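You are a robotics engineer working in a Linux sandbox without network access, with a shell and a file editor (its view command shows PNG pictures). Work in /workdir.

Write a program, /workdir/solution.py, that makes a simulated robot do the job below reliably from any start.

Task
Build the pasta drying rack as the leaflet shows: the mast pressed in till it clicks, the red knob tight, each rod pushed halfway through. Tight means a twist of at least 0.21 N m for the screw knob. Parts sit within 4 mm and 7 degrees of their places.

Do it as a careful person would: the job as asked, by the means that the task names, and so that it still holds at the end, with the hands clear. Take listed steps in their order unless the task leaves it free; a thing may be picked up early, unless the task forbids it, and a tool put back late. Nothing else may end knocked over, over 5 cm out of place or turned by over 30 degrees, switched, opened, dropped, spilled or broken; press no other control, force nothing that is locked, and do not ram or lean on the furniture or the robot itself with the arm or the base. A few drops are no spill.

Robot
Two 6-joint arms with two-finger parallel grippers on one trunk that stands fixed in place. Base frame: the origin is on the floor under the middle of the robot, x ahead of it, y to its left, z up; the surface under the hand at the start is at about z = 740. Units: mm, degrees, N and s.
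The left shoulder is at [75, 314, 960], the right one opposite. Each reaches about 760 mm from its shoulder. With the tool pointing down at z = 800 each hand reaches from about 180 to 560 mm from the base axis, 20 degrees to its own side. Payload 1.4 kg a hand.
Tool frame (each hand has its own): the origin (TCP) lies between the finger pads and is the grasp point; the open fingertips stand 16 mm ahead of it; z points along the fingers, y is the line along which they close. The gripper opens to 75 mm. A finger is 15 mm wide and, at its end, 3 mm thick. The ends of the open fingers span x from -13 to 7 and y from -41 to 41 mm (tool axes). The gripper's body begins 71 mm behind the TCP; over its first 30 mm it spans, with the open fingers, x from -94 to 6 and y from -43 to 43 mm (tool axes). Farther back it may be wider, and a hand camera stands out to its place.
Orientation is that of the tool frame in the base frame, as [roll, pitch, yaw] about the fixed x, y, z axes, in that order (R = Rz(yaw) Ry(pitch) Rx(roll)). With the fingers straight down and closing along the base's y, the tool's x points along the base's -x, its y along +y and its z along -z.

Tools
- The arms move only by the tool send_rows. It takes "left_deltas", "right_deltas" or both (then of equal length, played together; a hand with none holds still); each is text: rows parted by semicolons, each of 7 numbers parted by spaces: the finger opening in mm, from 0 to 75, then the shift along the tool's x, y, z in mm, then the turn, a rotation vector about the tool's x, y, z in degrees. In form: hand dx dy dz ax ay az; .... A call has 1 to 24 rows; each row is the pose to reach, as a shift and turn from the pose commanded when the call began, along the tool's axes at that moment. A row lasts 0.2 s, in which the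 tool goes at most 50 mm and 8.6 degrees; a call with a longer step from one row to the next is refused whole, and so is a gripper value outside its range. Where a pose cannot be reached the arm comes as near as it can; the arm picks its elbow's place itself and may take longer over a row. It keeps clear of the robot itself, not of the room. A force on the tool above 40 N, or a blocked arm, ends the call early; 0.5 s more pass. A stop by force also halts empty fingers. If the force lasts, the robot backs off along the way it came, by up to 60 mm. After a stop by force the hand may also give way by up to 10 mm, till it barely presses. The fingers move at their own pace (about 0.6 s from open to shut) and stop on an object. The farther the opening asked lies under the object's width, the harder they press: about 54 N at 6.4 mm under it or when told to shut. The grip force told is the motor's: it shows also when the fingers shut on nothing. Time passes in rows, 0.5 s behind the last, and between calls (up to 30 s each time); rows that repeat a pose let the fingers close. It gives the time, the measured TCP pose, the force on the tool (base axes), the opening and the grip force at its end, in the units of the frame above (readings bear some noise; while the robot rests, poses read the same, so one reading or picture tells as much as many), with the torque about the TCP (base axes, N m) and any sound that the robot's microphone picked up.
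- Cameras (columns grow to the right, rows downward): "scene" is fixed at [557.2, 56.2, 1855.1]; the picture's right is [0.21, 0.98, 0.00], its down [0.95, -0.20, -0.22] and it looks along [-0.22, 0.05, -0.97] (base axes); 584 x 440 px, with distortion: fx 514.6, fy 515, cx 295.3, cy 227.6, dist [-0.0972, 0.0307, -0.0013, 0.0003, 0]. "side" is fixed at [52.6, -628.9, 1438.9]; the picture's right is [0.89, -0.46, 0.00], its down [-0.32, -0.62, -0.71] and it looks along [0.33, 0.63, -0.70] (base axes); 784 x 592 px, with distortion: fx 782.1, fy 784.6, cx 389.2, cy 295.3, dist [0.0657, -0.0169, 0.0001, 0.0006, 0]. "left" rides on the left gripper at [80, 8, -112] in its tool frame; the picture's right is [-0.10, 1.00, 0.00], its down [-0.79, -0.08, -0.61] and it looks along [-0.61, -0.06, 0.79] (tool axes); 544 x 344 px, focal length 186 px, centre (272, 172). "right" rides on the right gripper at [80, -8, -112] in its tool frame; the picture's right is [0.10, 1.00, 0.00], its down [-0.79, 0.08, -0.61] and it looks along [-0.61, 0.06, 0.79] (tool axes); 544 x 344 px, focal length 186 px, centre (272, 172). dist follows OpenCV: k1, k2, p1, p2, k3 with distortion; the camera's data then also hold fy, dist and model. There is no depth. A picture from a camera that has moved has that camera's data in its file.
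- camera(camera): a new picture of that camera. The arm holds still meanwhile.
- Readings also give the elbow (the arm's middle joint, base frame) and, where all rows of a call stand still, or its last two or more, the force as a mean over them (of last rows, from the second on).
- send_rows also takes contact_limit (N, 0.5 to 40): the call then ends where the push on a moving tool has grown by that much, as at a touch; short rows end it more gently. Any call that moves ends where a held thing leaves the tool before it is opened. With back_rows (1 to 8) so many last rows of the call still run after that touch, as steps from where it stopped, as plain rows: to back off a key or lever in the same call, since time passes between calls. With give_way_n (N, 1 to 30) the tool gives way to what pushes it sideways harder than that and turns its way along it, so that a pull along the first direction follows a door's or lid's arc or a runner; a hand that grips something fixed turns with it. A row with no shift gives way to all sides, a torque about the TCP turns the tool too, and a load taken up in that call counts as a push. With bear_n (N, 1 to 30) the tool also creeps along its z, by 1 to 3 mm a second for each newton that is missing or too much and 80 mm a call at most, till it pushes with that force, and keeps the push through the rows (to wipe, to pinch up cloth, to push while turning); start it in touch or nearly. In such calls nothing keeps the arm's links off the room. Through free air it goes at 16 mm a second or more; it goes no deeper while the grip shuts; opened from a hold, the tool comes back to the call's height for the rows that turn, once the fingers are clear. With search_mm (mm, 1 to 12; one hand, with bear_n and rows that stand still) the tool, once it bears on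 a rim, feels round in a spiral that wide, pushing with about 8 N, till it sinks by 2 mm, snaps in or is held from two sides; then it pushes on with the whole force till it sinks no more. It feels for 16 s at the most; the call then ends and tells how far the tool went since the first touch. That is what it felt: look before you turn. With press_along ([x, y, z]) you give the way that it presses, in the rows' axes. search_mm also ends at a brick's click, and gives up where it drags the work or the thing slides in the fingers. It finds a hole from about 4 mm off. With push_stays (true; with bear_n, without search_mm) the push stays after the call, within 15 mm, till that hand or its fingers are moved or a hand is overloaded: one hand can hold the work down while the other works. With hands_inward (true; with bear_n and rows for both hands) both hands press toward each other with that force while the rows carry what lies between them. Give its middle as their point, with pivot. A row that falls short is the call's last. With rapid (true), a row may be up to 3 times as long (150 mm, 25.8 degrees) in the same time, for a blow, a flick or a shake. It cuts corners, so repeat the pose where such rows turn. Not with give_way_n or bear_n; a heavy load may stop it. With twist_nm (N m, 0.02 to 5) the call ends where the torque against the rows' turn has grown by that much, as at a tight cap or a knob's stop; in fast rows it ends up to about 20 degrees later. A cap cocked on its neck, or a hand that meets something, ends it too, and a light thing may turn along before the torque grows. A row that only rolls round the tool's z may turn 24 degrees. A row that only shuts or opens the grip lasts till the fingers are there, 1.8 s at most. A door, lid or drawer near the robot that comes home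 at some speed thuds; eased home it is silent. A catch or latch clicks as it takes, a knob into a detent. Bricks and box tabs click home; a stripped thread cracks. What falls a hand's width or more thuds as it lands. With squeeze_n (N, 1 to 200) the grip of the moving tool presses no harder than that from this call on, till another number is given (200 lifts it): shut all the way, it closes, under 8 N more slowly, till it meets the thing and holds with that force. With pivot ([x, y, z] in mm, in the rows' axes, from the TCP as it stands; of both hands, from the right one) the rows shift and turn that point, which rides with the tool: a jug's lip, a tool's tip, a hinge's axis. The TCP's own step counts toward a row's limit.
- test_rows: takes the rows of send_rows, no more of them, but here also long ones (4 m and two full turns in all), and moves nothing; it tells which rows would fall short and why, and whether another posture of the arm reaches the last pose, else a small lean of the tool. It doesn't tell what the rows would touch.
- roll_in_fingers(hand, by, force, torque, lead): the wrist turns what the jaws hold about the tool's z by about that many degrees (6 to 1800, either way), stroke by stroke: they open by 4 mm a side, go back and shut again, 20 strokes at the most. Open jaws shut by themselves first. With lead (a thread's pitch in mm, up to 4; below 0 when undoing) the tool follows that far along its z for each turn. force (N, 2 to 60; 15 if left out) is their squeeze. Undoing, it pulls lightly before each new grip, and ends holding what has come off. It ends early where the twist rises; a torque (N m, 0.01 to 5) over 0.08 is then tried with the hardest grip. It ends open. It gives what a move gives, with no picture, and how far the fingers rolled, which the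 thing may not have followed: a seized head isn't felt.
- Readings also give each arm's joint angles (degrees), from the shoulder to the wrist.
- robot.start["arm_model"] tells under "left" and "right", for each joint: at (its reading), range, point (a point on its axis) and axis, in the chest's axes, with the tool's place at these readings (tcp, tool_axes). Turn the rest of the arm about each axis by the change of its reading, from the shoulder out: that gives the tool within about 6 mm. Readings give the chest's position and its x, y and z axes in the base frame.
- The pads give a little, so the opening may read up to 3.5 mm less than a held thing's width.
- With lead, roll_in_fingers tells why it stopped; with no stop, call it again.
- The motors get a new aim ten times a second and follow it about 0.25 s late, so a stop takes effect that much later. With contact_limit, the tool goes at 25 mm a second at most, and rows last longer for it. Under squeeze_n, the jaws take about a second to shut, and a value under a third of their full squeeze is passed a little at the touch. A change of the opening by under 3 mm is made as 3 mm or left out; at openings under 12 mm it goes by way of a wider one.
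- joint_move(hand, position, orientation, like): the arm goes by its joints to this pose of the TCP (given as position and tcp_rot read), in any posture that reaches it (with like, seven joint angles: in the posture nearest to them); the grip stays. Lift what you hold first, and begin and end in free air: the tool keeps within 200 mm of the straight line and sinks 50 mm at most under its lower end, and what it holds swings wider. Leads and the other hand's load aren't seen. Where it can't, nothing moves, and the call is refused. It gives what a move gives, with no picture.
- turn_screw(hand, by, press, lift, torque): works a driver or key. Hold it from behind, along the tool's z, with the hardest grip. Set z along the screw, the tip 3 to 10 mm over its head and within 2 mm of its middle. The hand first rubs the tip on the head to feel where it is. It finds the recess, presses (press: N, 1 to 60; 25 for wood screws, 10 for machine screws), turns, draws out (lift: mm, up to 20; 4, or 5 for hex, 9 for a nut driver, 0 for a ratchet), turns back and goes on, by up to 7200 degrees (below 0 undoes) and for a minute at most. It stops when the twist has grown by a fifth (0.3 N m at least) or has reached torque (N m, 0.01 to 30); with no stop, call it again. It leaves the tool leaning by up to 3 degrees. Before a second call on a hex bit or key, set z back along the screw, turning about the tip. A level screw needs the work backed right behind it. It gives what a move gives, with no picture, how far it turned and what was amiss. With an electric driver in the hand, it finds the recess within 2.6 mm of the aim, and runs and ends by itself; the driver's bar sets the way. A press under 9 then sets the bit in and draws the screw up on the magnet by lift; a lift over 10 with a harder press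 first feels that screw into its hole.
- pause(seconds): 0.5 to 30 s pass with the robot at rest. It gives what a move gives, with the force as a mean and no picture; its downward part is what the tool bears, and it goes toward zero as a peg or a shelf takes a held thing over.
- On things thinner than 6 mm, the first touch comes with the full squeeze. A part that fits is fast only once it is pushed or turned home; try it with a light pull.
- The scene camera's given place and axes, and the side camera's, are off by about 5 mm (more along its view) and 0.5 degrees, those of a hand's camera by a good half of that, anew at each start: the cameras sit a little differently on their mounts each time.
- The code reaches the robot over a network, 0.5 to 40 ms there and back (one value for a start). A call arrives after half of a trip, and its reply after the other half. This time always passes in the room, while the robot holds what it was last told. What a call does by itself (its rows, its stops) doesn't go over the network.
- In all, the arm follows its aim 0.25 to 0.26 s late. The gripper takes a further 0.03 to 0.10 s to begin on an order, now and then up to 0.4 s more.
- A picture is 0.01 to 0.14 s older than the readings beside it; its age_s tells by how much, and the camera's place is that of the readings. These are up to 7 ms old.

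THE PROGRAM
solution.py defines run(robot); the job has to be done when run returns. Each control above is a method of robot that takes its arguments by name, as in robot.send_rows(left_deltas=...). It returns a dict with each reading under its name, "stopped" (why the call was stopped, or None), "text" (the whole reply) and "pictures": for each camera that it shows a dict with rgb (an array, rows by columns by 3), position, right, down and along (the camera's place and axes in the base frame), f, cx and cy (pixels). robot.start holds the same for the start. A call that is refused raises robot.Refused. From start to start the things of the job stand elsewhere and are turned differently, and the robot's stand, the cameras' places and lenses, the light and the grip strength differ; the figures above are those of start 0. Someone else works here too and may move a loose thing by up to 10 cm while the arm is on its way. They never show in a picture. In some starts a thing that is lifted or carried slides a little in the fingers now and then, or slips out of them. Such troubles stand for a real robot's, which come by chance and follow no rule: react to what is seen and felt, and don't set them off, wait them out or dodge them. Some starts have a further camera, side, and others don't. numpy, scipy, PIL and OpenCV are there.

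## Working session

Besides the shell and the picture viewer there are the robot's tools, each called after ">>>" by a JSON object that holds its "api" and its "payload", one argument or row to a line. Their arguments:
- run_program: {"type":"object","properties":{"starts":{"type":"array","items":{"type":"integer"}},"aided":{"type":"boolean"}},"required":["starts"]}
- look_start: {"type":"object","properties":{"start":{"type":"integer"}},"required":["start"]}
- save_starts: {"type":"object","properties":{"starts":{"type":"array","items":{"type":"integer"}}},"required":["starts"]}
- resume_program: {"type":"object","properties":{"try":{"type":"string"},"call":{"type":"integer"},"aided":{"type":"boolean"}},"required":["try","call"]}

Start 0 reads:
t: 0.0
left_position: [226.5, 500.0, 964.1]
left_tcp_rot: [-179.6, -0.9, -179.4]
left_contact_force: [0.5, 1.0, 0.1]
left_torque: [0.0, 0.02, 0.02]
left_grip_width: 75.0
left_grip_force: 0.1
left_joint angles: [-43.4, 5.0, 0.0, 103.1, 72.8, 90.3, -42.9]
left_elbow: [91.1, 330.1, 1223.0]
right_position: [268.2, -46.7, 990.1]
right_tcp_rot: [-179.9, 0.3, -179.1]
right_contact_force: [-0.6, -0.3, -0.3]
right_torque: [0.03, 0.0, 0.04]
right_grip_width: 75.0
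right_grip_force: 0.2
right_joint angles: [45.3, 19.0, 0.0, 80.0, 80.9, 90.3, 44.5]
right_elbow: [134.0, -225.0, 1209.9]
chest position: [0.0, 0.0, 960.2]
chest axes: [[1.0, 0.0, 0.0], [0.0, 1.0, 0.0], [0.0, 0.0, 1.0]]
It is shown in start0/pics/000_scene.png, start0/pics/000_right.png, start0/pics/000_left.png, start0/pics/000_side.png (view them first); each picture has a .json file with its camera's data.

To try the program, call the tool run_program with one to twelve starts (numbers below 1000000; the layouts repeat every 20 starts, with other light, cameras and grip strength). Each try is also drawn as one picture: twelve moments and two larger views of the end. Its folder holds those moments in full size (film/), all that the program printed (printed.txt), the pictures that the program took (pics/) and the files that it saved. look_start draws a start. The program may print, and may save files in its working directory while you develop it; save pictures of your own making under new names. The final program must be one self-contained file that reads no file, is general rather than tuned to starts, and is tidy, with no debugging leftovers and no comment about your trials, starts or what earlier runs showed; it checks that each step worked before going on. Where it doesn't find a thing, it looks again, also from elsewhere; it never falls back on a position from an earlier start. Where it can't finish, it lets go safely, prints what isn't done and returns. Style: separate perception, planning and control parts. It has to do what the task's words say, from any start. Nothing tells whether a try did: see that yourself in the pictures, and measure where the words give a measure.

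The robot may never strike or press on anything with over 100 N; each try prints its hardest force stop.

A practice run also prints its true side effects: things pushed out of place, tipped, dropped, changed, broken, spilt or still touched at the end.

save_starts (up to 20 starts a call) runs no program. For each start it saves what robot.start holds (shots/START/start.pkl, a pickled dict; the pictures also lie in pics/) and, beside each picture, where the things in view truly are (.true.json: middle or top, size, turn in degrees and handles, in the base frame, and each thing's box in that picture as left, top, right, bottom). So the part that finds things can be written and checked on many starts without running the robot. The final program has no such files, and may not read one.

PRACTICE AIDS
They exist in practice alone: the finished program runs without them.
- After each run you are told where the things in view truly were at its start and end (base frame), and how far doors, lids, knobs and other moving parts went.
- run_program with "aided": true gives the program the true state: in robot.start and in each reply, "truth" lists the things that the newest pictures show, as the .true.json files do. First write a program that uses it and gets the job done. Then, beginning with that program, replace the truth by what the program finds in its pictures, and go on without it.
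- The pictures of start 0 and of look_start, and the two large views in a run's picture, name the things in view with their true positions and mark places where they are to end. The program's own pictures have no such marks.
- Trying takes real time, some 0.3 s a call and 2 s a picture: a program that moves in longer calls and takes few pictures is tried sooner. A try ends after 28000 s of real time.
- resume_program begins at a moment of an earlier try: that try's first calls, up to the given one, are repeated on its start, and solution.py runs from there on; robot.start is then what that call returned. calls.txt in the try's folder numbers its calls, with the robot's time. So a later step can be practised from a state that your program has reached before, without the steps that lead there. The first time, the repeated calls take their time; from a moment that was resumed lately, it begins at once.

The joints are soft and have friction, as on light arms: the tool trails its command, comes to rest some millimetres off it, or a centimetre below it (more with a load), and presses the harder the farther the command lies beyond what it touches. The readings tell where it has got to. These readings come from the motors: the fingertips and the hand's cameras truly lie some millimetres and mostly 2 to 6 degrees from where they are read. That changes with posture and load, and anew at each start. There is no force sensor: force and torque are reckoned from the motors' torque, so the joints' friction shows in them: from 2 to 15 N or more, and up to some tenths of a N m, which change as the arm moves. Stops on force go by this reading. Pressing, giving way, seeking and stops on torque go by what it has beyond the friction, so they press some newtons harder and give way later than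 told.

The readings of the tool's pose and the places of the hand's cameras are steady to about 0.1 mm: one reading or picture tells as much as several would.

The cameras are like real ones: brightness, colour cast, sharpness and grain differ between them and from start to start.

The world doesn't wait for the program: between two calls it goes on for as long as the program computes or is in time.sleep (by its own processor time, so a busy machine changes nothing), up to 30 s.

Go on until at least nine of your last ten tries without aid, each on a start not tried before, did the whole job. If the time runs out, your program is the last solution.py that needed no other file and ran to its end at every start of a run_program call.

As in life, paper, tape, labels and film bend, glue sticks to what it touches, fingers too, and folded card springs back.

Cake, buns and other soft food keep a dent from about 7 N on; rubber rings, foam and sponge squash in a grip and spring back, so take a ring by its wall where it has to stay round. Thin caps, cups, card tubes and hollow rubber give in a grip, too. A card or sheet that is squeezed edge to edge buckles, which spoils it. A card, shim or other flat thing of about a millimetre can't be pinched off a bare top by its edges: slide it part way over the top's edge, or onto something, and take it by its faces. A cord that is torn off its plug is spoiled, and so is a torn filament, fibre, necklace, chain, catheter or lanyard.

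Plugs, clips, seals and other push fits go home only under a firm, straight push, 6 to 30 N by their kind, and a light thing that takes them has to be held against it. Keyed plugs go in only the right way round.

```bash
cd /workdir; ls -laR . | head -60; for f in start0/pics/*.json; do echo $f; cat $f; echo; done; nproc; free -g; python3 -c "import cv2, scipy, numpy, sys; print(cv2.__version__, scipy.__version__, numpy.__version__, sys.version)"
```

```text
.:
total 16
drwxr-xr-x  4 agent agent 4096 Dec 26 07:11 .
drwxr-xr-x 22 root  root  4096 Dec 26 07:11 ..
drwxr-xr-x  2 agent agent 4096 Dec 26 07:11 pics
drwxr-xr-x  3 agent agent 4096 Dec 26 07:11 start0

./pics:
total 8
drwxr-xr-x 2 agent agent 4096 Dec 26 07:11 .
drwxr-xr-x 4 agent agent 4096 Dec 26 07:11 ..

./start0:
total 12
drwxr-xr-x 3 agent agent 4096 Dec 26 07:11 .
drwxr-xr-x 4 agent agent 4096 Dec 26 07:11 ..
drwxr-xr-x 2 agent agent 4096 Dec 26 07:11 pics

./start0/pics:
total 1536
drwxr-xr-x 2 agent agent   4096 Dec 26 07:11 .
drwxr-xr-x 3 agent agent   4096 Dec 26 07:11 ..
-rw-r--r-- 1 agent agent    195 Jan  1  1970 000_left.json
-rw-r--r-- 1 agent agent 283769 Jan  1  1970 000_left.png
-rw-r--r-- 1 agent agent    196 Jan  1  1970 000_right.json
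-rw-r--r-- 1 agent agent 280983 Jan  1  1970 000_right.png
-rw-r--r-- 1 agent agent    272 Jan  1  1970 000_scene.json
-rw-r--r-- 1 agent agent 356311 Jan  1  1970 000_scene.png
-rw-r--r-- 1 agent agent    274 Jan  1  1970 000_side.json
-rw-r--r-- 1 agent agent 622154 Jan  1  1970 000_side.png
start0/pics/000_left.json
{"position": [148.5, 507.7, 1077.2], "right": [0.0867, 0.9962, -0.009], "down": [0.797, -0.064, 0.6005], "along": [0.5977, -0.0592, -0.7995], "f": 185.5, "cx": 272.0, "cy": 172.0, "age_s": 0.034}
start0/pics/000_right.json
{"position": [187.5, -55.2, 1100.6], "right": [-0.1133, 0.9936, -0.0033], "down": [0.7825, 0.0913, 0.616], "along": [0.6123, 0.0672, -0.7878], "f": 185.5, "cx": 272.0, "cy": 172.0, "age_s": 0.041}
start0/pics/000_scene.json
{"position": [557.2, 56.2, 1855.1], "right": [0.2088, 0.978, 0.0], "down": [0.9534, -0.2035, -0.2228], "along": [-0.2179, 0.0465, -0.9749], "f": 514.6, "cx": 295.3, "cy": 227.6, "fy": 515.0, "dist": [-0.0972, 0.0307, -0.0013, 0.0003, 0], "model": "radial", "age_s": 0.072}
start0/pics/000_side.json
{"position": [52.6, -628.9, 1438.9], "right": [0.8892, -0.4575, 0.0], "down": [-0.3203, -0.6227, -0.7139], "along": [0.3266, 0.6348, -0.7002], "f": 782.1, "cx": 389.2, "cy": 295.3, "fy": 784.6, "dist": [0.0657, -0.0169, 0.0001, 0.0006, 0], "model": "radial", "age_s": 0.076}
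2
               total        used        free      shared  buff/cache   available
Mem:               3           0           3           0           0           3
Swap:              0           0           0
4.12.0 1.16.1 2.3.5 3.13.15 (main, Aug  5 2026, 12:25:43) [GCC 15.3.0]
```

View /workdir/start0/pics/000_scene.png

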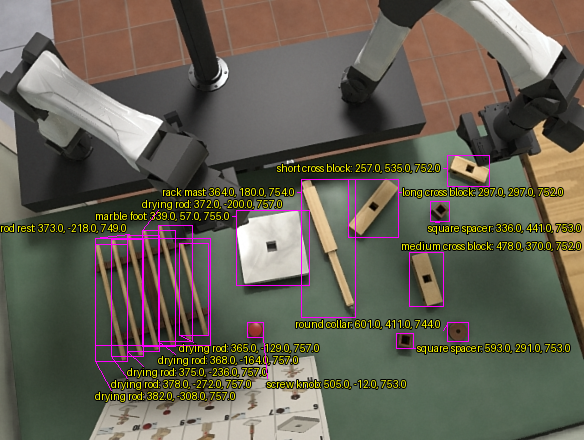

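View /workdir/start0/pics/000_right.png

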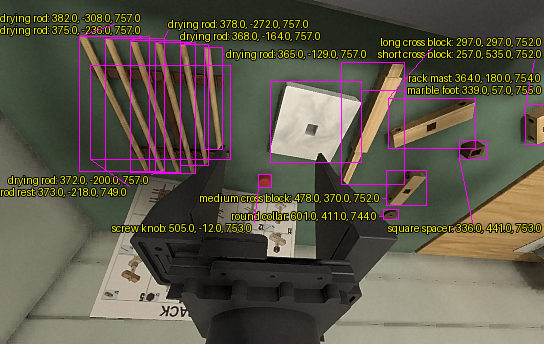

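View /workdir/start0/pics/000_left.png

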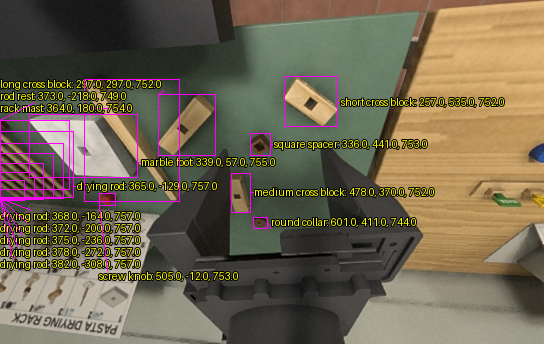

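View /workdir/start0/pics/000_side.png

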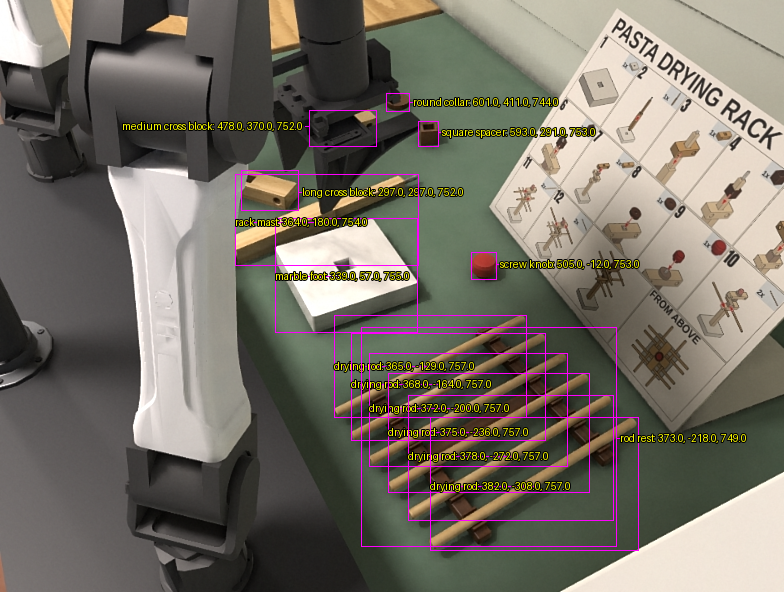

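>>> {"api": "save_starts", "payload": {
  "starts": [0,1,2,3,4,5,6,7,8,9,10,11,12,13,14,15,16,17,18,19]
}}

```text
shots/0: start.pkl, pics/000_scene.true.json, pics/000_right.true.json, pics/000_left.true.json, pics/000_side.true.json
shots/1: start.pkl, pics/000_scene.true.json, pics/000_right.true.json, pics/000_left.true.json, pics/000_side.true.json
shots/2: start.pkl, pics/000_scene.true.json, pics/000_right.true.json, pics/000_left.true.json, pics/000_side.true.json
shots/3: start.pkl, pics/000_scene.true.json, pics/000_right.true.json, pics/000_left.true.json, pics/000_side.true.json
shots/4: start.pkl, pics/000_scene.true.json, pics/000_right.true.json, pics/000_left.true.json, pics/000_side.true.json
shots/5: start.pkl, pics/000_scene.true.json, pics/000_right.true.json, pics/000_left.true.json, pics/000_side.true.json
shots/6: start.pkl, pics/000_scene.true.json, pics/000_right.true.json, pics/000_left.true.json, pics/000_side.true.json
shots/7: start.pkl, pics/000_scene.true.json, pics/000_right.true.json, pics/000_left.true.json, pics/000_side.true.json
shots/8: start.pkl, pics/000_scene.true.json, pics/000_right.true.json, pics/000_left.true.json, pics/000_side.true.json
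shots/9: start.pkl, pics/000_scene.true.json, pics/000_right.true.json, pics/000_left.true.json, pics/000_side.true.json
shots/10: start.pkl, pics/000_scene.true.json, pics/000_right.true.json, pics/000_left.true.json, pics/000_side.true.json
shots/11: start.pkl, pics/000_scene.true.json, pics/000_right.true.json, pics/000_left.true.json, pics/000_side.true.json
shots/12: start.pkl, pics/000_scene.true.json, pics/000_right.true.json, pics/000_left.true.json, pics/000_side.true.json
shots/13: start.pkl, pics/000_scene.true.json, pics/000_right.true.json, pics/000_left.true.json, pics/000_side.true.json
shots/14: start.pkl, pics/000_scene.true.json, pics/000_right.true.json, pics/000_left.true.json, pics/000_side.true.json
shots/15: start.pkl, pics/000_scene.true.json, pics/000_right.true.json, pics/000_left.true.json, pics/000_side.true.json
shots/16: start.pkl, pics/000_scene.true.json, pics/000_right.true.json, pics/000_left.true.json, pics/000_side.true.json
shots/17: start.pkl, pics/000_scene.true.json, pics/000_right.true.json, pics/000_left.true.json, pics/000_side.true.json
shots/18: start.pkl, pics/000_scene.true.json, pics/000_right.true.json, pics/000_left.true.json, pics/000_side.true.json
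shots/19: start.pkl, pics/000_scene.true.json, pics/000_right.true.json, pics/000_left.true.json, pics/000_side.true.json
```

```bash
cd /workdir; ls shots/0 shots/0/pics; python3 -c "
import json,pickle
d=json.load(open('shots/0/pics/000_scene.true.json'))
print(type(d))
for t in (d if isinstance(d,list) else d.items()): print(t)
s=pickle.load(open('shots/0/start.pkl','rb'))
for k,v in s.items():
    if k=='pictures':
        for c,p in v.items(): print(c,{a:(b if a!='rgb' else b.shape) for a,b in p.items()})
    else: print(k,repr(v))
"
```

```text
shots/0:
pics
start.pkl

shots/0/pics:
000_left.json
000_left.png
000_left.true.json
000_right.json
000_right.png
000_right.true.json
000_scene.json
000_scene.png
000_scene.true.json
000_side.json
000_side.png
000_side.true.json
<class 'dict'>
('time_s', 0.0)
('things', [{'name': 'marble foot', 'centre': [339.0, 57.0, 755.0], 'size': [140.0, 140.0, 30.0], 'yaw': -92.0, 'tilt': 0, 'foot_top_z': [740.0, 770.0], 'box': [236, 210, 309, 285]}, {'name': 'short cross block', 'centre': [257.0, 535.0, 752.0], 'size': [84.0, 36.0, 24.0], 'yaw': -126.0, 'tilt': 0, 'foot_top_z': [740.0, 764.0], 'box': [447, 155, 489, 186]}, {'name': 'drying rod', 'centre': [365.0, -129.0, 757.0], 'size': [10.0, 10.0, 260.0], 'yaw': -85.0, 'tilt': 90, 'foot_top_z': [752.0, 762.0], 'box': [179, 243, 208, 335]}, {'name': 'drying rod', 'centre': [368.0, -164.0, 757.0], 'size': [10.0, 10.0, 260.0], 'yaw': -85.0, 'tilt': 90, 'foot_top_z': [752.0, 762.0], 'box': [158, 225, 192, 341]}, {'name': 'square spacer', 'centre': [593.0, 291.0, 753.0], 'size': [28.0, 28.0, 26.0], 'yaw': -112.0, 'tilt': 0, 'foot_top_z': [740.0, 766.0], 'box': [396, 333, 413, 348]}, {'name': 'medium cross block', 'centre': [478.0, 370.0, 752.0], 'size': [112.0, 36.0, 24.0], 'yaw': -177.0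, 'tilt': 0, 'foot_top_z': [740.0, 764.0], 'box': [409, 252, 443, 306]}, {'name': 'drying rod', 'centre': [372.0, -200.0, 757.0], 'size': [10.0, 10.0, 260.0], 'yaw': -85.0, 'tilt': 90, 'foot_top_z': [752.0, 762.0], 'box': [142, 230, 175, 346]}, {'name': 'drying rod', 'centre': [375.0, -236.0, 757.0], 'size': [10.0, 10.0, 260.0], 'yaw': -85.0, 'tilt': 90, 'foot_top_z': [752.0, 762.0], 'box': [127, 235, 159, 351]}, {'name': 'square spacer', 'centre': [336.0, 441.0, 753.0], 'size': [28.0, 28.0, 26.0], 'yaw': 122.0, 'tilt': 0, 'foot_top_z': [740.0, 766.0], 'box': [430, 201, 449, 221]}, {'name': 'long cross block', 'centre': [297.0, 297.0, 752.0], 'size': [140.0, 36.0, 24.0], 'yaw': -51.0, 'tilt': 0, 'foot_top_z': [740.0, 764.0], 'box': [348, 179, 398, 237]}, {'name': 'drying rod', 'centre': [378.0, -272.0, 757.0], 'size': [10.0, 10.0, 260.0], 'yaw': -85.0, 'tilt': 90, 'foot_top_z': [752.0, 762.0], 'box': [111, 239, 143, 356]}, {'name': 'drying rod', 'centre': [382.0, -308.0, 757.0], 'size': [10.0, 10.0, 260.0], 'yaw': -85.0, 'tilt': 90, 'foot_top_z': [752.0, 762.0], 'box': [95, 244, 127, 361]}, {'name': 'round collar', 'centre': [601.0, 411.0, 744.0], 'size': [40.0, 40.0, 9.0], 'yaw': 123.0, 'tilt': 0, 'foot_top_z': [740.0, 749.0], 'box': [447, 322, 468, 341]}, {'name': 'rack mast', 'centre': [364.0, 180.0, 754.0], 'size': [28.0, 28.0, 317.0], 'yaw': -83.0, 'tilt': 90, 'foot_top_z': [740.0, 768.0], 'box': [301, 179, 355, 317]}, {'name': 'screw knob', 'centre': [505.0, -12.0, 753.0], 'size': [32.0, 32.0, 26.0], 'yaw': 36.0, 'tilt': 0, 'foot_top_z': [740.0, 766.0], 'box': [247, 322, 263, 337]}, {'name': 'rod rest', 'centre': [373.0, -218.0, 749.0], 'size': [216.0, 176.0, 18.0], 'yaw': -85.0, 'tilt': 0, 'foot_top_z': [740.0, 758.0], 'box': [95, 238, 210, 345]}])
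stopped None
text 't: 0.0\nleft_position: [226.5, 500.0, 964.1]\nleft_tcp_rot: [-179.6, -0.9, -179.4]\nleft_contact_force: [0.5, 1.0, 0.1]\nleft_torque: [0.0, 0.02, 0.02]\nleft_grip_width: 75.0\nleft_grip_force: 0.1\nleft_joint angles: [-43.4, 5.0, 0.0, 103.1, 72.8, 90.3, -42.9]\nleft_elbow: [91.1, 330.1, 1223.0]\nright_position: [268.2, -46.7, 990.1]\nright_tcp_rot: [-179.9, 0.3, -179.1]\nright_contact_force: [-0.6, -0.3, -0.3]\nright_torque: [0.03, 0.0, 0.04]\nright_grip_width: 75.0\nright_grip_force: 0.2\nright_joint angles: [45.3, 19.0, 0.0, 80.0, 80.9, 90.3, 44.5]\nright_elbow: [134.0, -225.0, 1209.9]\nchest position: [0.0, 0.0, 960.2]\nchest axes: [[1.0, 0.0, 0.0], [0.0, 1.0, 0.0], [0.0, 0.0, 1.0]]'
t 0.0
left_position [226.5, 500.0, 964.1]
left_tcp_rot [-179.6, -0.9, -179.4]
left_contact_force [0.5, 1.0, 0.1]
left_torque [0.0, 0.02, 0.02]
left_grip_width 75.0
left_grip_force 0.1
left_joint angles [-43.4, 5.0, 0.0, 103.1, 72.8, 90.3, -42.9]
left_elbow [91.1, 330.1, 1223.0]
right_position [268.2, -46.7, 990.1]
right_tcp_rot [-179.9, 0.3, -179.1]
right_contact_force [-0.6, -0.3, -0.3]
right_torque [0.03, 0.0, 0.04]
right_grip_width 75.0
right_grip_force 0.2
right_joint angles [45.3, 19.0, 0.0, 80.0, 80.9, 90.3, 44.5]
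right_elbow [134.0, -225.0, 1209.9]
chest position [0.0, 0.0, 960.2]
chest axes [[1.0, 0.0, 0.0], [0.0, 1.0, 0.0], [0.0, 0.0, 1.0]]
scene {'position': array([ 557.2,   56.2, 1855.1]), 'right': array([0.2088, 0.978 , 0.    ]), 'down': array([ 0.9534, -0.2035, -0.2228]), 'along': array([-0.2179,  0.0465, -0.9749]), 'f': 514.6, 'cx': 295.3, 'cy': 227.6, 'fy': 515.0, 'dist': array([-0.0972,  0.0307, -0.0013,  0.0003,  0.    ]), 'model': 'radial', 'age_s': 0.072, 'rgb': (440, 584, 3)}
right {'position': array([ 187.5,  -55.2, 1100.6]), 'right': array([-0.1133,  0.9936, -0.0033]), 'down': array([0.7825, 0.0913, 0.616 ]), 'along': array([ 0.6123,  0.0672, -0.7878]), 'f': 185.5, 'cx': 272.0, 'cy': 172.0, 'age_s': 0.041, 'rgb': (344, 544, 3)}
left {'position': array([ 148.5,  507.7, 1077.2]), 'right': array([ 0.0867,  0.9962, -0.009 ]), 'down': array([ 0.797 , -0.064 ,  0.6005]), 'along': array([ 0.5977, -0.0592, -0.7995]), 'f': 185.5, 'cx': 272.0, 'cy': 172.0, 'age_s': 0.034, 'rgb': (344, 544, 3)}
side {'position': array([  52.6, -628.9, 1438.9]), 'right': array([ 0.8892, -0.4575,  0.    ]), 'down': array([-0.3203, -0.6227, -0.7139]), 'along': array([ 0.3266,  0.6348, -0.7002]), 'f': 782.1, 'cx': 389.2, 'cy': 295.3, 'fy': 784.6, 'dist': array([ 0.0657, -0.0169,  0.0001,  0.0006,  0.    ]), 'model': 'radial', 'age_s': 0.076, 'rgb': (592, 784, 3)}
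arm_model {'left': {'at': [-43.43, 5.01, 0.0, 103.13, 72.76, 90.32, -42.86], 'range': [[-148.0, 173.0], [-88.0, 118.0], [0.0, 0.0], [2.0, 175.0], [-88.0, 88.0], [2.0, 178.0], [-118.0, 118.0]], 'point': [[60.0, 300.0, -40.9], [74.5, 313.7, 0.0], [74.5, 313.7, 0.0], [91.3, 329.6, 263.0], [273.9, 502.5, 243.7], [301.8, 528.8, 169.1], [272.5, 501.4, 134.4]], 'axis': [[0.0, 0.0, -1.0], [-0.6874, 0.7262, 0.0], [0.0, 0.0, 0.0], [-0.6874, 0.7262, 0.0], [-0.6874, 0.7262, 0.0], [0.7261, 0.6874, -0.0158], [0.0153, 0.0068, 0.9999]], 'slides': [False, False, False, False, False, False, False], 'tcp': [226.5, 500.1, 4.1], 'tool_axes': [[-0.9998, -0.0097, 0.0154], [-0.0099, 0.9999, -0.0067], [-0.0153, -0.0068, -0.9999]]}, 'right': {'at': [45.33, 19.01, 0.0, 79.96, 80.9, 90.29, 44.48], 'range': [[-148.0, 173.0], [-88.0, 118.0], [0.0, 0.0], [2.0, 175.0], [-88.0, 88.0], [2.0, 178.0], [-118.0, 118.0]], 'point': [[60.0, -300.0, -40.9], [74.0, -285.8, 0.0], [74.0, -285.8, 0.0], [134.5, -224.6, 249.6], [311.2, -45.8, 270.7], [339.1, -17.6, 196.7], [311.5, -45.8, 161.4]], 'axis': [[0.0, 0.0, 1.0], [-0.7112, 0.703, 0.0], [0.0, 0.0, 0.0], [-0.7112, 0.703, 0.0], [-0.7112, 0.703, 0.0], [-0.703, -0.7112, -0.0022], [0.0051, -0.002, -1.0]], 'slides': [False, False, False, False, False, False, False], 'tcp': [268.2, -46.7, 30.1], 'tool_axes': [[-0.9999, -0.0149, -0.0051], [-0.0149, 0.9999, -0.0021], [0.0051, -0.002, -1.0]]}}
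```

View /workdir/shots/0/pics/000_side.png

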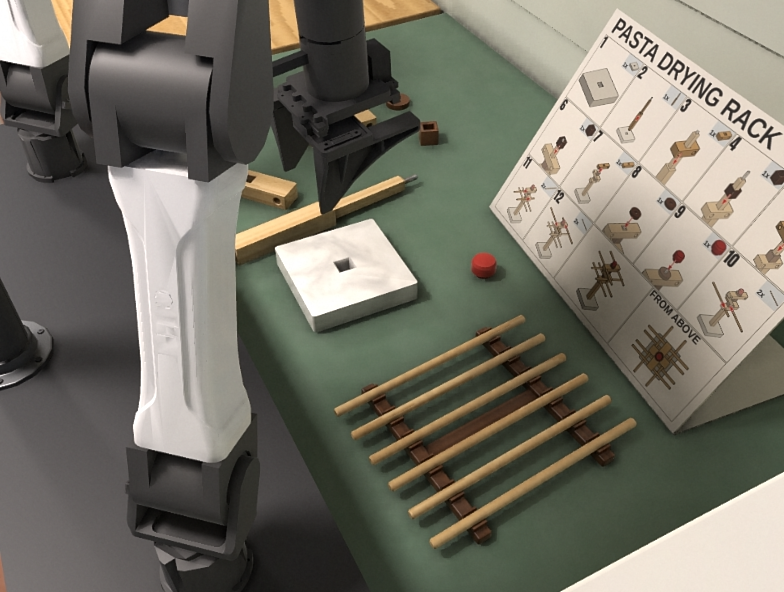

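```bash
cd /workdir; mkdir -p tmp; cat > tmp/mont.py <<'E'
import cv2,numpy as np,pickle,json
for cam,sz,n in(('scene',(584,440),3),('side',(588,444),3)):
    ims=[]
    for s in range(20):
        d=pickle.load(open(f'shots/{s}/start.pkl','rb'))
        if cam not in d['pictures']: print(s,'no',cam); continue
        im=cv2.resize(d['pictures'][cam]['rgb'][:,:,::-1].copy(),sz)
        cv2.putText(im,str(s),(5,25),0,0.9,(0,255,255),2)
        ims.append(im)
    while len(ims)%9: ims.append(np.zeros_like(ims[0]))
    for k in range(0,len(ims),9):
        cv2.imwrite(f'tmp/m_{cam}_{k//9}.png',np.vstack([np.hstack(ims[k+i*3:k+i*3+3]) for i in range(3)]))
for s in range(20):
    d=pickle.load(open(f'shots/{s}/start.pkl','rb'))
    T={}
    for c in d['pictures']:
        for t in json.load(open(f'shots/{s}/pics/000_{c}.true.json'))['things']:
            T[(t['name'],tuple(t['centre']))]=t
    print('---',s,d['left_position'],d['right_position'],d['chest position'],d['pictures']['scene']['position'],d['pictures']['scene']['rgb'].shape,d['pictures']['scene']['f'],d['pictures']['left']['rgb'].shape,d['pictures']['left']['f'],d['pictures']['right']['f'])
    print('; '.join(f"{k[0].replace(' cross block','').replace('square ','').replace('round ','')} {[int(x) for x in t['centre']]} {t['yaw']:.0f}" for k,t in sorted(T.items()) if k[0]!='drying rod'))
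    if s==0: S={k[0]:t['size'] for k,t in T.items()}
    else:
        for k,t in T.items():
            if S.get(k[0])!=t['size']: print('  size',k[0],t['size'])
E
python3 tmp/mont.py
```

```text
--- 0 [226.5, 500.0, 964.1] [268.2, -46.7, 990.1] [0.0, 0.0, 960.2] [ 557.2   56.2 1855.1] (440, 584, 3) 514.6 (344, 544, 3) 185.5 185.5
long [297, 297, 752] -51; marble foot [339, 57, 755] -92; medium [478, 370, 752] -177; rack mast [364, 180, 754] -83; rod rest [373, -218, 749] -85; collar [601, 411, 744] 123; screw knob [505, -12, 753] 36; short [257, 535, 752] -126; spacer [336, 441, 753] 122; spacer [593, 291, 753] -112
--- 1 [257.3, 87.4, 1015.0] [341.8, -195.7, 967.7] [0.0, 0.1, 960.0] [ 128.5   64.  1854.6] (440, 584, 3) 521.5 (344, 544, 3) 185.5 185.5
long [406, 280, 752] 160; marble foot [286, -90, 755] 95; medium [551, 155, 752] 178; rack mast [352, 54, 754] -84; rod rest [349, -367, 749] -120; collar [515, 365, 744] -130; screw knob [490, -34, 753] -119; short [210, 246, 752] 88; spacer [273, 197, 753] -105; spacer [347, 409, 753] 72
--- 2 [319.4, 102.2, 967.8] [344.8, -191.5, 966.4] [0.0, 0.1, 960.1] [  31.   298.4 2161. ] (440, 584, 3) 544.3 (344, 544, 3) 185.5 185.5
long [335, 180, 752] -145; marble foot [421, -57, 755] 72; medium [510, 209, 752] -163; rack mast [386, 86, 754] -92; rod rest [378, -319, 749] -88; collar [335, 456, 744] 146; screw knob [284, -158, 753] -51; short [305, 349, 752] -69; spacer [196, 295, 753] 179; spacer [491, 376, 753] -131
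--- 3 [314.9, 108.5, 966.9] [306.3, -127.4, 995.7] [0.0, -0.0, 959.8] [ 648.6  -69.5 1811.6] (440, 584, 3) 523.6 (344, 544, 3) 185.5 185.5
long [376, 246, 752] -79; marble foot [559, -19, 755] 107; medium [580, 213, 752] 36; rack mast [465, 114, 754] -91; rod rest [419, -268, 749] -89; collar [476, 332, 744] 60; screw knob [389, -7, 753] -116; short [528, 462, 752] 162; spacer [304, 256, 753] -21; spacer [342, 388, 753] 108
--- 4 [244.3, 481.6, 963.2] [279.8, -442.1, 964.4] [-0.0, 0.0, 960.2] [ 142.2 -192.6 1837.7] (440, 584, 3) 466.8 (344, 544, 3) 185.5 185.5
long [361, 388, 752] 41; marble foot [421, 24, 755] -82; medium [489, 270, 752] 71; rack mast [464, 152, 754] -90; rod rest [490, -223, 749] -80; collar [632, 236, 744] 12; screw knob [297, 271, 753] 49; short [393, 246, 752] 158; spacer [530, 519, 753] -140; spacer [595, 337, 753] -145
--- 5 [288.6, 426.2, 1013.8] [348.7, -188.7, 966.2] [-0.0, -0.1, 960.0] [ 187.2  -49.7 2215.5] (440, 584, 3) 544.3 (344, 544, 3) 185.5 185.5
long [558, 220, 752] 91; marble foot [499, -106, 755] -26; medium [598, 425, 752] 1; rack mast [542, 78, 754] -91; rod rest [493, -394, 749] -111; collar [626, 167, 744] -166; screw knob [695, -159, 753] 162; short [662, -10, 752] 20; spacer [502, 300, 753] -173; spacer [746, 84, 753] 55
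--- 6 [319.6, 87.1, 967.5] [255.5, -470.3, 964.0] [-0.1, -0.0, 959.8] [ 141.6   52.3 2205. ] (440, 584, 3) 544.3 (344, 544, 3) 185.5 185.5
long [576, 415, 752] -167; marble foot [583, -31, 755] 2; medium [542, 242, 752] 7; rack mast [500, 92, 754] -91; rod rest [553, -352, 749] -70; collar [625, 153, 744] -14; screw knob [417, -19, 753] -175; short [454, -120, 752] -115; spacer [342, 282, 753] 167; spacer [463, 386, 753] 53
--- 7 [268.5, 454.7, 999.2] [310.1, -116.2, 967.1] [0.1, 0.1, 960.1] [  58.5  138.4 1800.9] (440, 584, 3) 511.9 (344, 544, 3) 185.5 185.5
long [464, 329, 752] 4; marble foot [381, -48, 755] -178; medium [618, 222, 752] 12; rack mast [341, 104, 754] -96; rod rest [395, -348, 749] -103; collar [258, 304, 744] 16; screw knob [221, -27, 753] -45; short [363, 208, 752] -4; spacer [240, 226, 753] 127; spacer [360, 448, 753] -85
--- 8 [300.3, 252.0, 967.8] [262.8, -62.0, 967.2] [-0.0, 0.2, 959.8] [ 459.7  389.1 1814.1] (440, 584, 3) 419.7 (344, 544, 3) 185.5 185.5
long [271, 299, 752] -99; marble foot [447, 33, 755] 106; medium [419, 325, 752] 14; rack mast [354, 162, 754] -94; rod rest [389, -192, 749] -80; collar [347, 460, 744] -110; screw knob [278, -10, 753] 138; short [540, 393, 752] -50; spacer [197, 327, 753] -23; spacer [622, 208, 753] 93
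--- 9 [287.3, 426.0, 963.9] [232.7, -495.9, 1016.3] [-0.0, -0.0, 960.0] [ 250.9  -97.6 1882.2] (440, 584, 3) 460.8 (344, 544, 3) 185.5 185.5
long [391, 352, 752] -80; marble foot [488, -90, 755] 10; medium [467, 216, 752] 10; rack mast [514, 102, 754] -90; rod rest [543, -351, 749] -92; collar [350, -43, 744] -126; screw knob [532, 51, 753] -3; short [593, 419, 752] -139; spacer [605, 165, 753] 135; spacer [730, 254, 753] 57
--- 10 [325.0, 226.8, 1005.5] [264.5, -67.7, 965.1] [-0.1, -0.1, 960.1] [ 640.7  294.9 1827. ] (440, 584, 3) 495.7 (344, 544, 3) 185.5 185.5
long [331, 305, 752] 135; marble foot [470, 76, 755] -101; medium [321, 53, 752] 87; rack mast [414, 202, 754] -90; rod rest [375, -234, 749] -96; collar [581, 286, 744] 39; screw knob [541, -64, 753] -101; short [397, 549, 752] 72; spacer [358, 446, 753] -173; spacer [585, 402, 753] 94
--- 11 [275.8, 445.6, 1017.2] [250.3, -479.0, 970.3] [-0.0, -0.1, 960.0] [ 221.8   99.8 1864.4] (440, 584, 3) 405.3 (344, 544, 3) 185.5 185.5
long [405, 205, 752] -87; marble foot [598, -76, 755] -37; medium [697, 266, 752] -81; rack mast [519, 62, 754] -89; rod rest [498, -355, 749] -69; collar [627, 335, 744] 100; screw knob [416, -75, 753] -3; short [527, 136, 752] 7; spacer [526, 253, 753] 131; spacer [551, 196, 753] 86
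--- 12 [356.7, 238.4, 966.7] [276.8, -440.9, 964.1] [-0.1, 0.0, 960.0] [ 565.7  -41.5 1906.5] (440, 584, 3) 384.2 (344, 544, 3) 185.5 185.5
long [491, 496, 752] 160; marble foot [531, -51, 755] 174; medium [544, 90, 752] -169; rack mast [547, 183, 754] -83; rod rest [516, -261, 749] -91; collar [544, 388, 744] 21; screw knob [405, -47, 753] 84; short [689, 61, 752] 3; spacer [444, 288, 753] 80; spacer [552, 251, 753] 73
--- 13 [284.5, 425.8, 966.0] [313.8, -240.3, 1021.9] [-0.1, 0.1, 960.0] [  47.5  243.1 1844.1] (440, 584, 3) 488.4 (344, 544, 3) 185.5 185.5
long [320, 390, 752] -77; marble foot [375, -97, 755] -5; medium [223, 156, 752] 67; rack mast [394, 19, 754] -88; rod rest [379, -382, 749] -62; collar [471, 138, 744] -22; screw knob [245, -177, 753] 21; short [388, 128, 752] -77; spacer [336, 279, 753] -144; spacer [573, 219, 753] -144
--- 14 [283.0, 275.4, 1007.4] [270.1, -22.9, 966.5] [0.2, -0.0, 960.0] [ 548.1  240.3 2238.6] (440, 584, 3) 544.3 (344, 544, 3) 185.5 185.5
long [275, 303, 752] -101; marble foot [364, 63, 755] 10; medium [524, 392, 752] 158; rack mast [329, 186, 754] -92; rod rest [371, -211, 749] -71; collar [289, 575, 744] 171; screw knob [194, -6, 753] -100; short [383, 373, 752] -130; spacer [221, 413, 753] 86; spacer [411, 243, 753] -54
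--- 15 [318.8, 91.0, 968.9] [229.3, -497.1, 993.3] [-0.1, 0.0, 960.3] [ 216.3   28.9 1861.8] (440, 584, 3) 474.8 (344, 544, 3) 185.5 185.5
long [385, 158, 752] 55; marble foot [539, -101, 755] 48; medium [533, 253, 752] 34; rack mast [435, 44, 754] -94; rod rest [505, -357, 749] -78; collar [559, 112, 744] 56; screw knob [397, -164, 753] -3; short [507, 374, 752] -82; spacer [288, 207, 753] -61; spacer [399, 312, 753] -142
--- 16 [254.7, 474.8, 1010.1] [305.0, -131.4, 966.8] [-0.0, -0.2, 959.8] [ 309.2    2.9 1897.7] (440, 584, 3) 425.2 (344, 544, 3) 185.5 185.5
long [486, 449, 752] 16; marble foot [477, -34, 755] -123; medium [756, 265, 752] 165; rack mast [569, 134, 754] -85; rod rest [498, -331, 749] -62; collar [594, 365, 744] -94; screw knob [630, 21, 753] -108; short [355, 171, 752] 74; spacer [472, 320, 753] 160; spacer [497, 227, 753] 84
--- 17 [321.7, 288.7, 965.8] [269.0, -0.7, 966.9] [-0.1, -0.1, 960.0] [ 597.3  183.9 1815. ] (440, 584, 3) 453.4 (344, 544, 3) 185.5 185.5
long [309, 426, 752] -41; marble foot [356, 77, 755] -119; medium [601, 388, 752] -157; rack mast [377, 207, 754] -90; rod rest [342, -173, 749] -105; collar [420, 552, 744] 7; screw knob [496, 125, 753] -120; short [492, 337, 752] -89; spacer [401, 263, 753] 142; spacer [463, 458, 753] -11
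--- 18 [294.4, 406.8, 963.8] [218.4, -511.8, 964.0] [-0.0, -0.1, 959.9] [ 205.4  -90.8 1920.1] (440, 584, 3) 458.4 (344, 544, 3) 185.5 185.5
long [287, 120, 752] -133; marble foot [464, -103, 755] -2; medium [320, 313, 752] 153; rack mast [442, 6, 754] -92; rod rest [475, -447, 749] -91; collar [577, 211, 744] 13; screw knob [351, -248, 753] 147; short [459, 103, 752] 171; spacer [381, 137, 753] 177; spacer [507, 191, 753] 24
--- 19 [295.0, 152.5, 966.7] [257.5, -87.0, 1004.5] [-0.0, 0.0, 960.0] [ 617.3   43.3 2201.3] (440, 584, 3) 544.3 (344, 544, 3) 185.5 185.5
long [331, 77, 752] -73; marble foot [472, 31, 755] 170; medium [351, 313, 752] -9; rack mast [326, 192, 754] -93; rod rest [342, -269, 749] -60; collar [536, 352, 744] -123; screw knob [241, -64, 753] 41; short [254, 328, 752] 92; spacer [349, 414, 753] -142; spacer [434, 468, 753] -141
```

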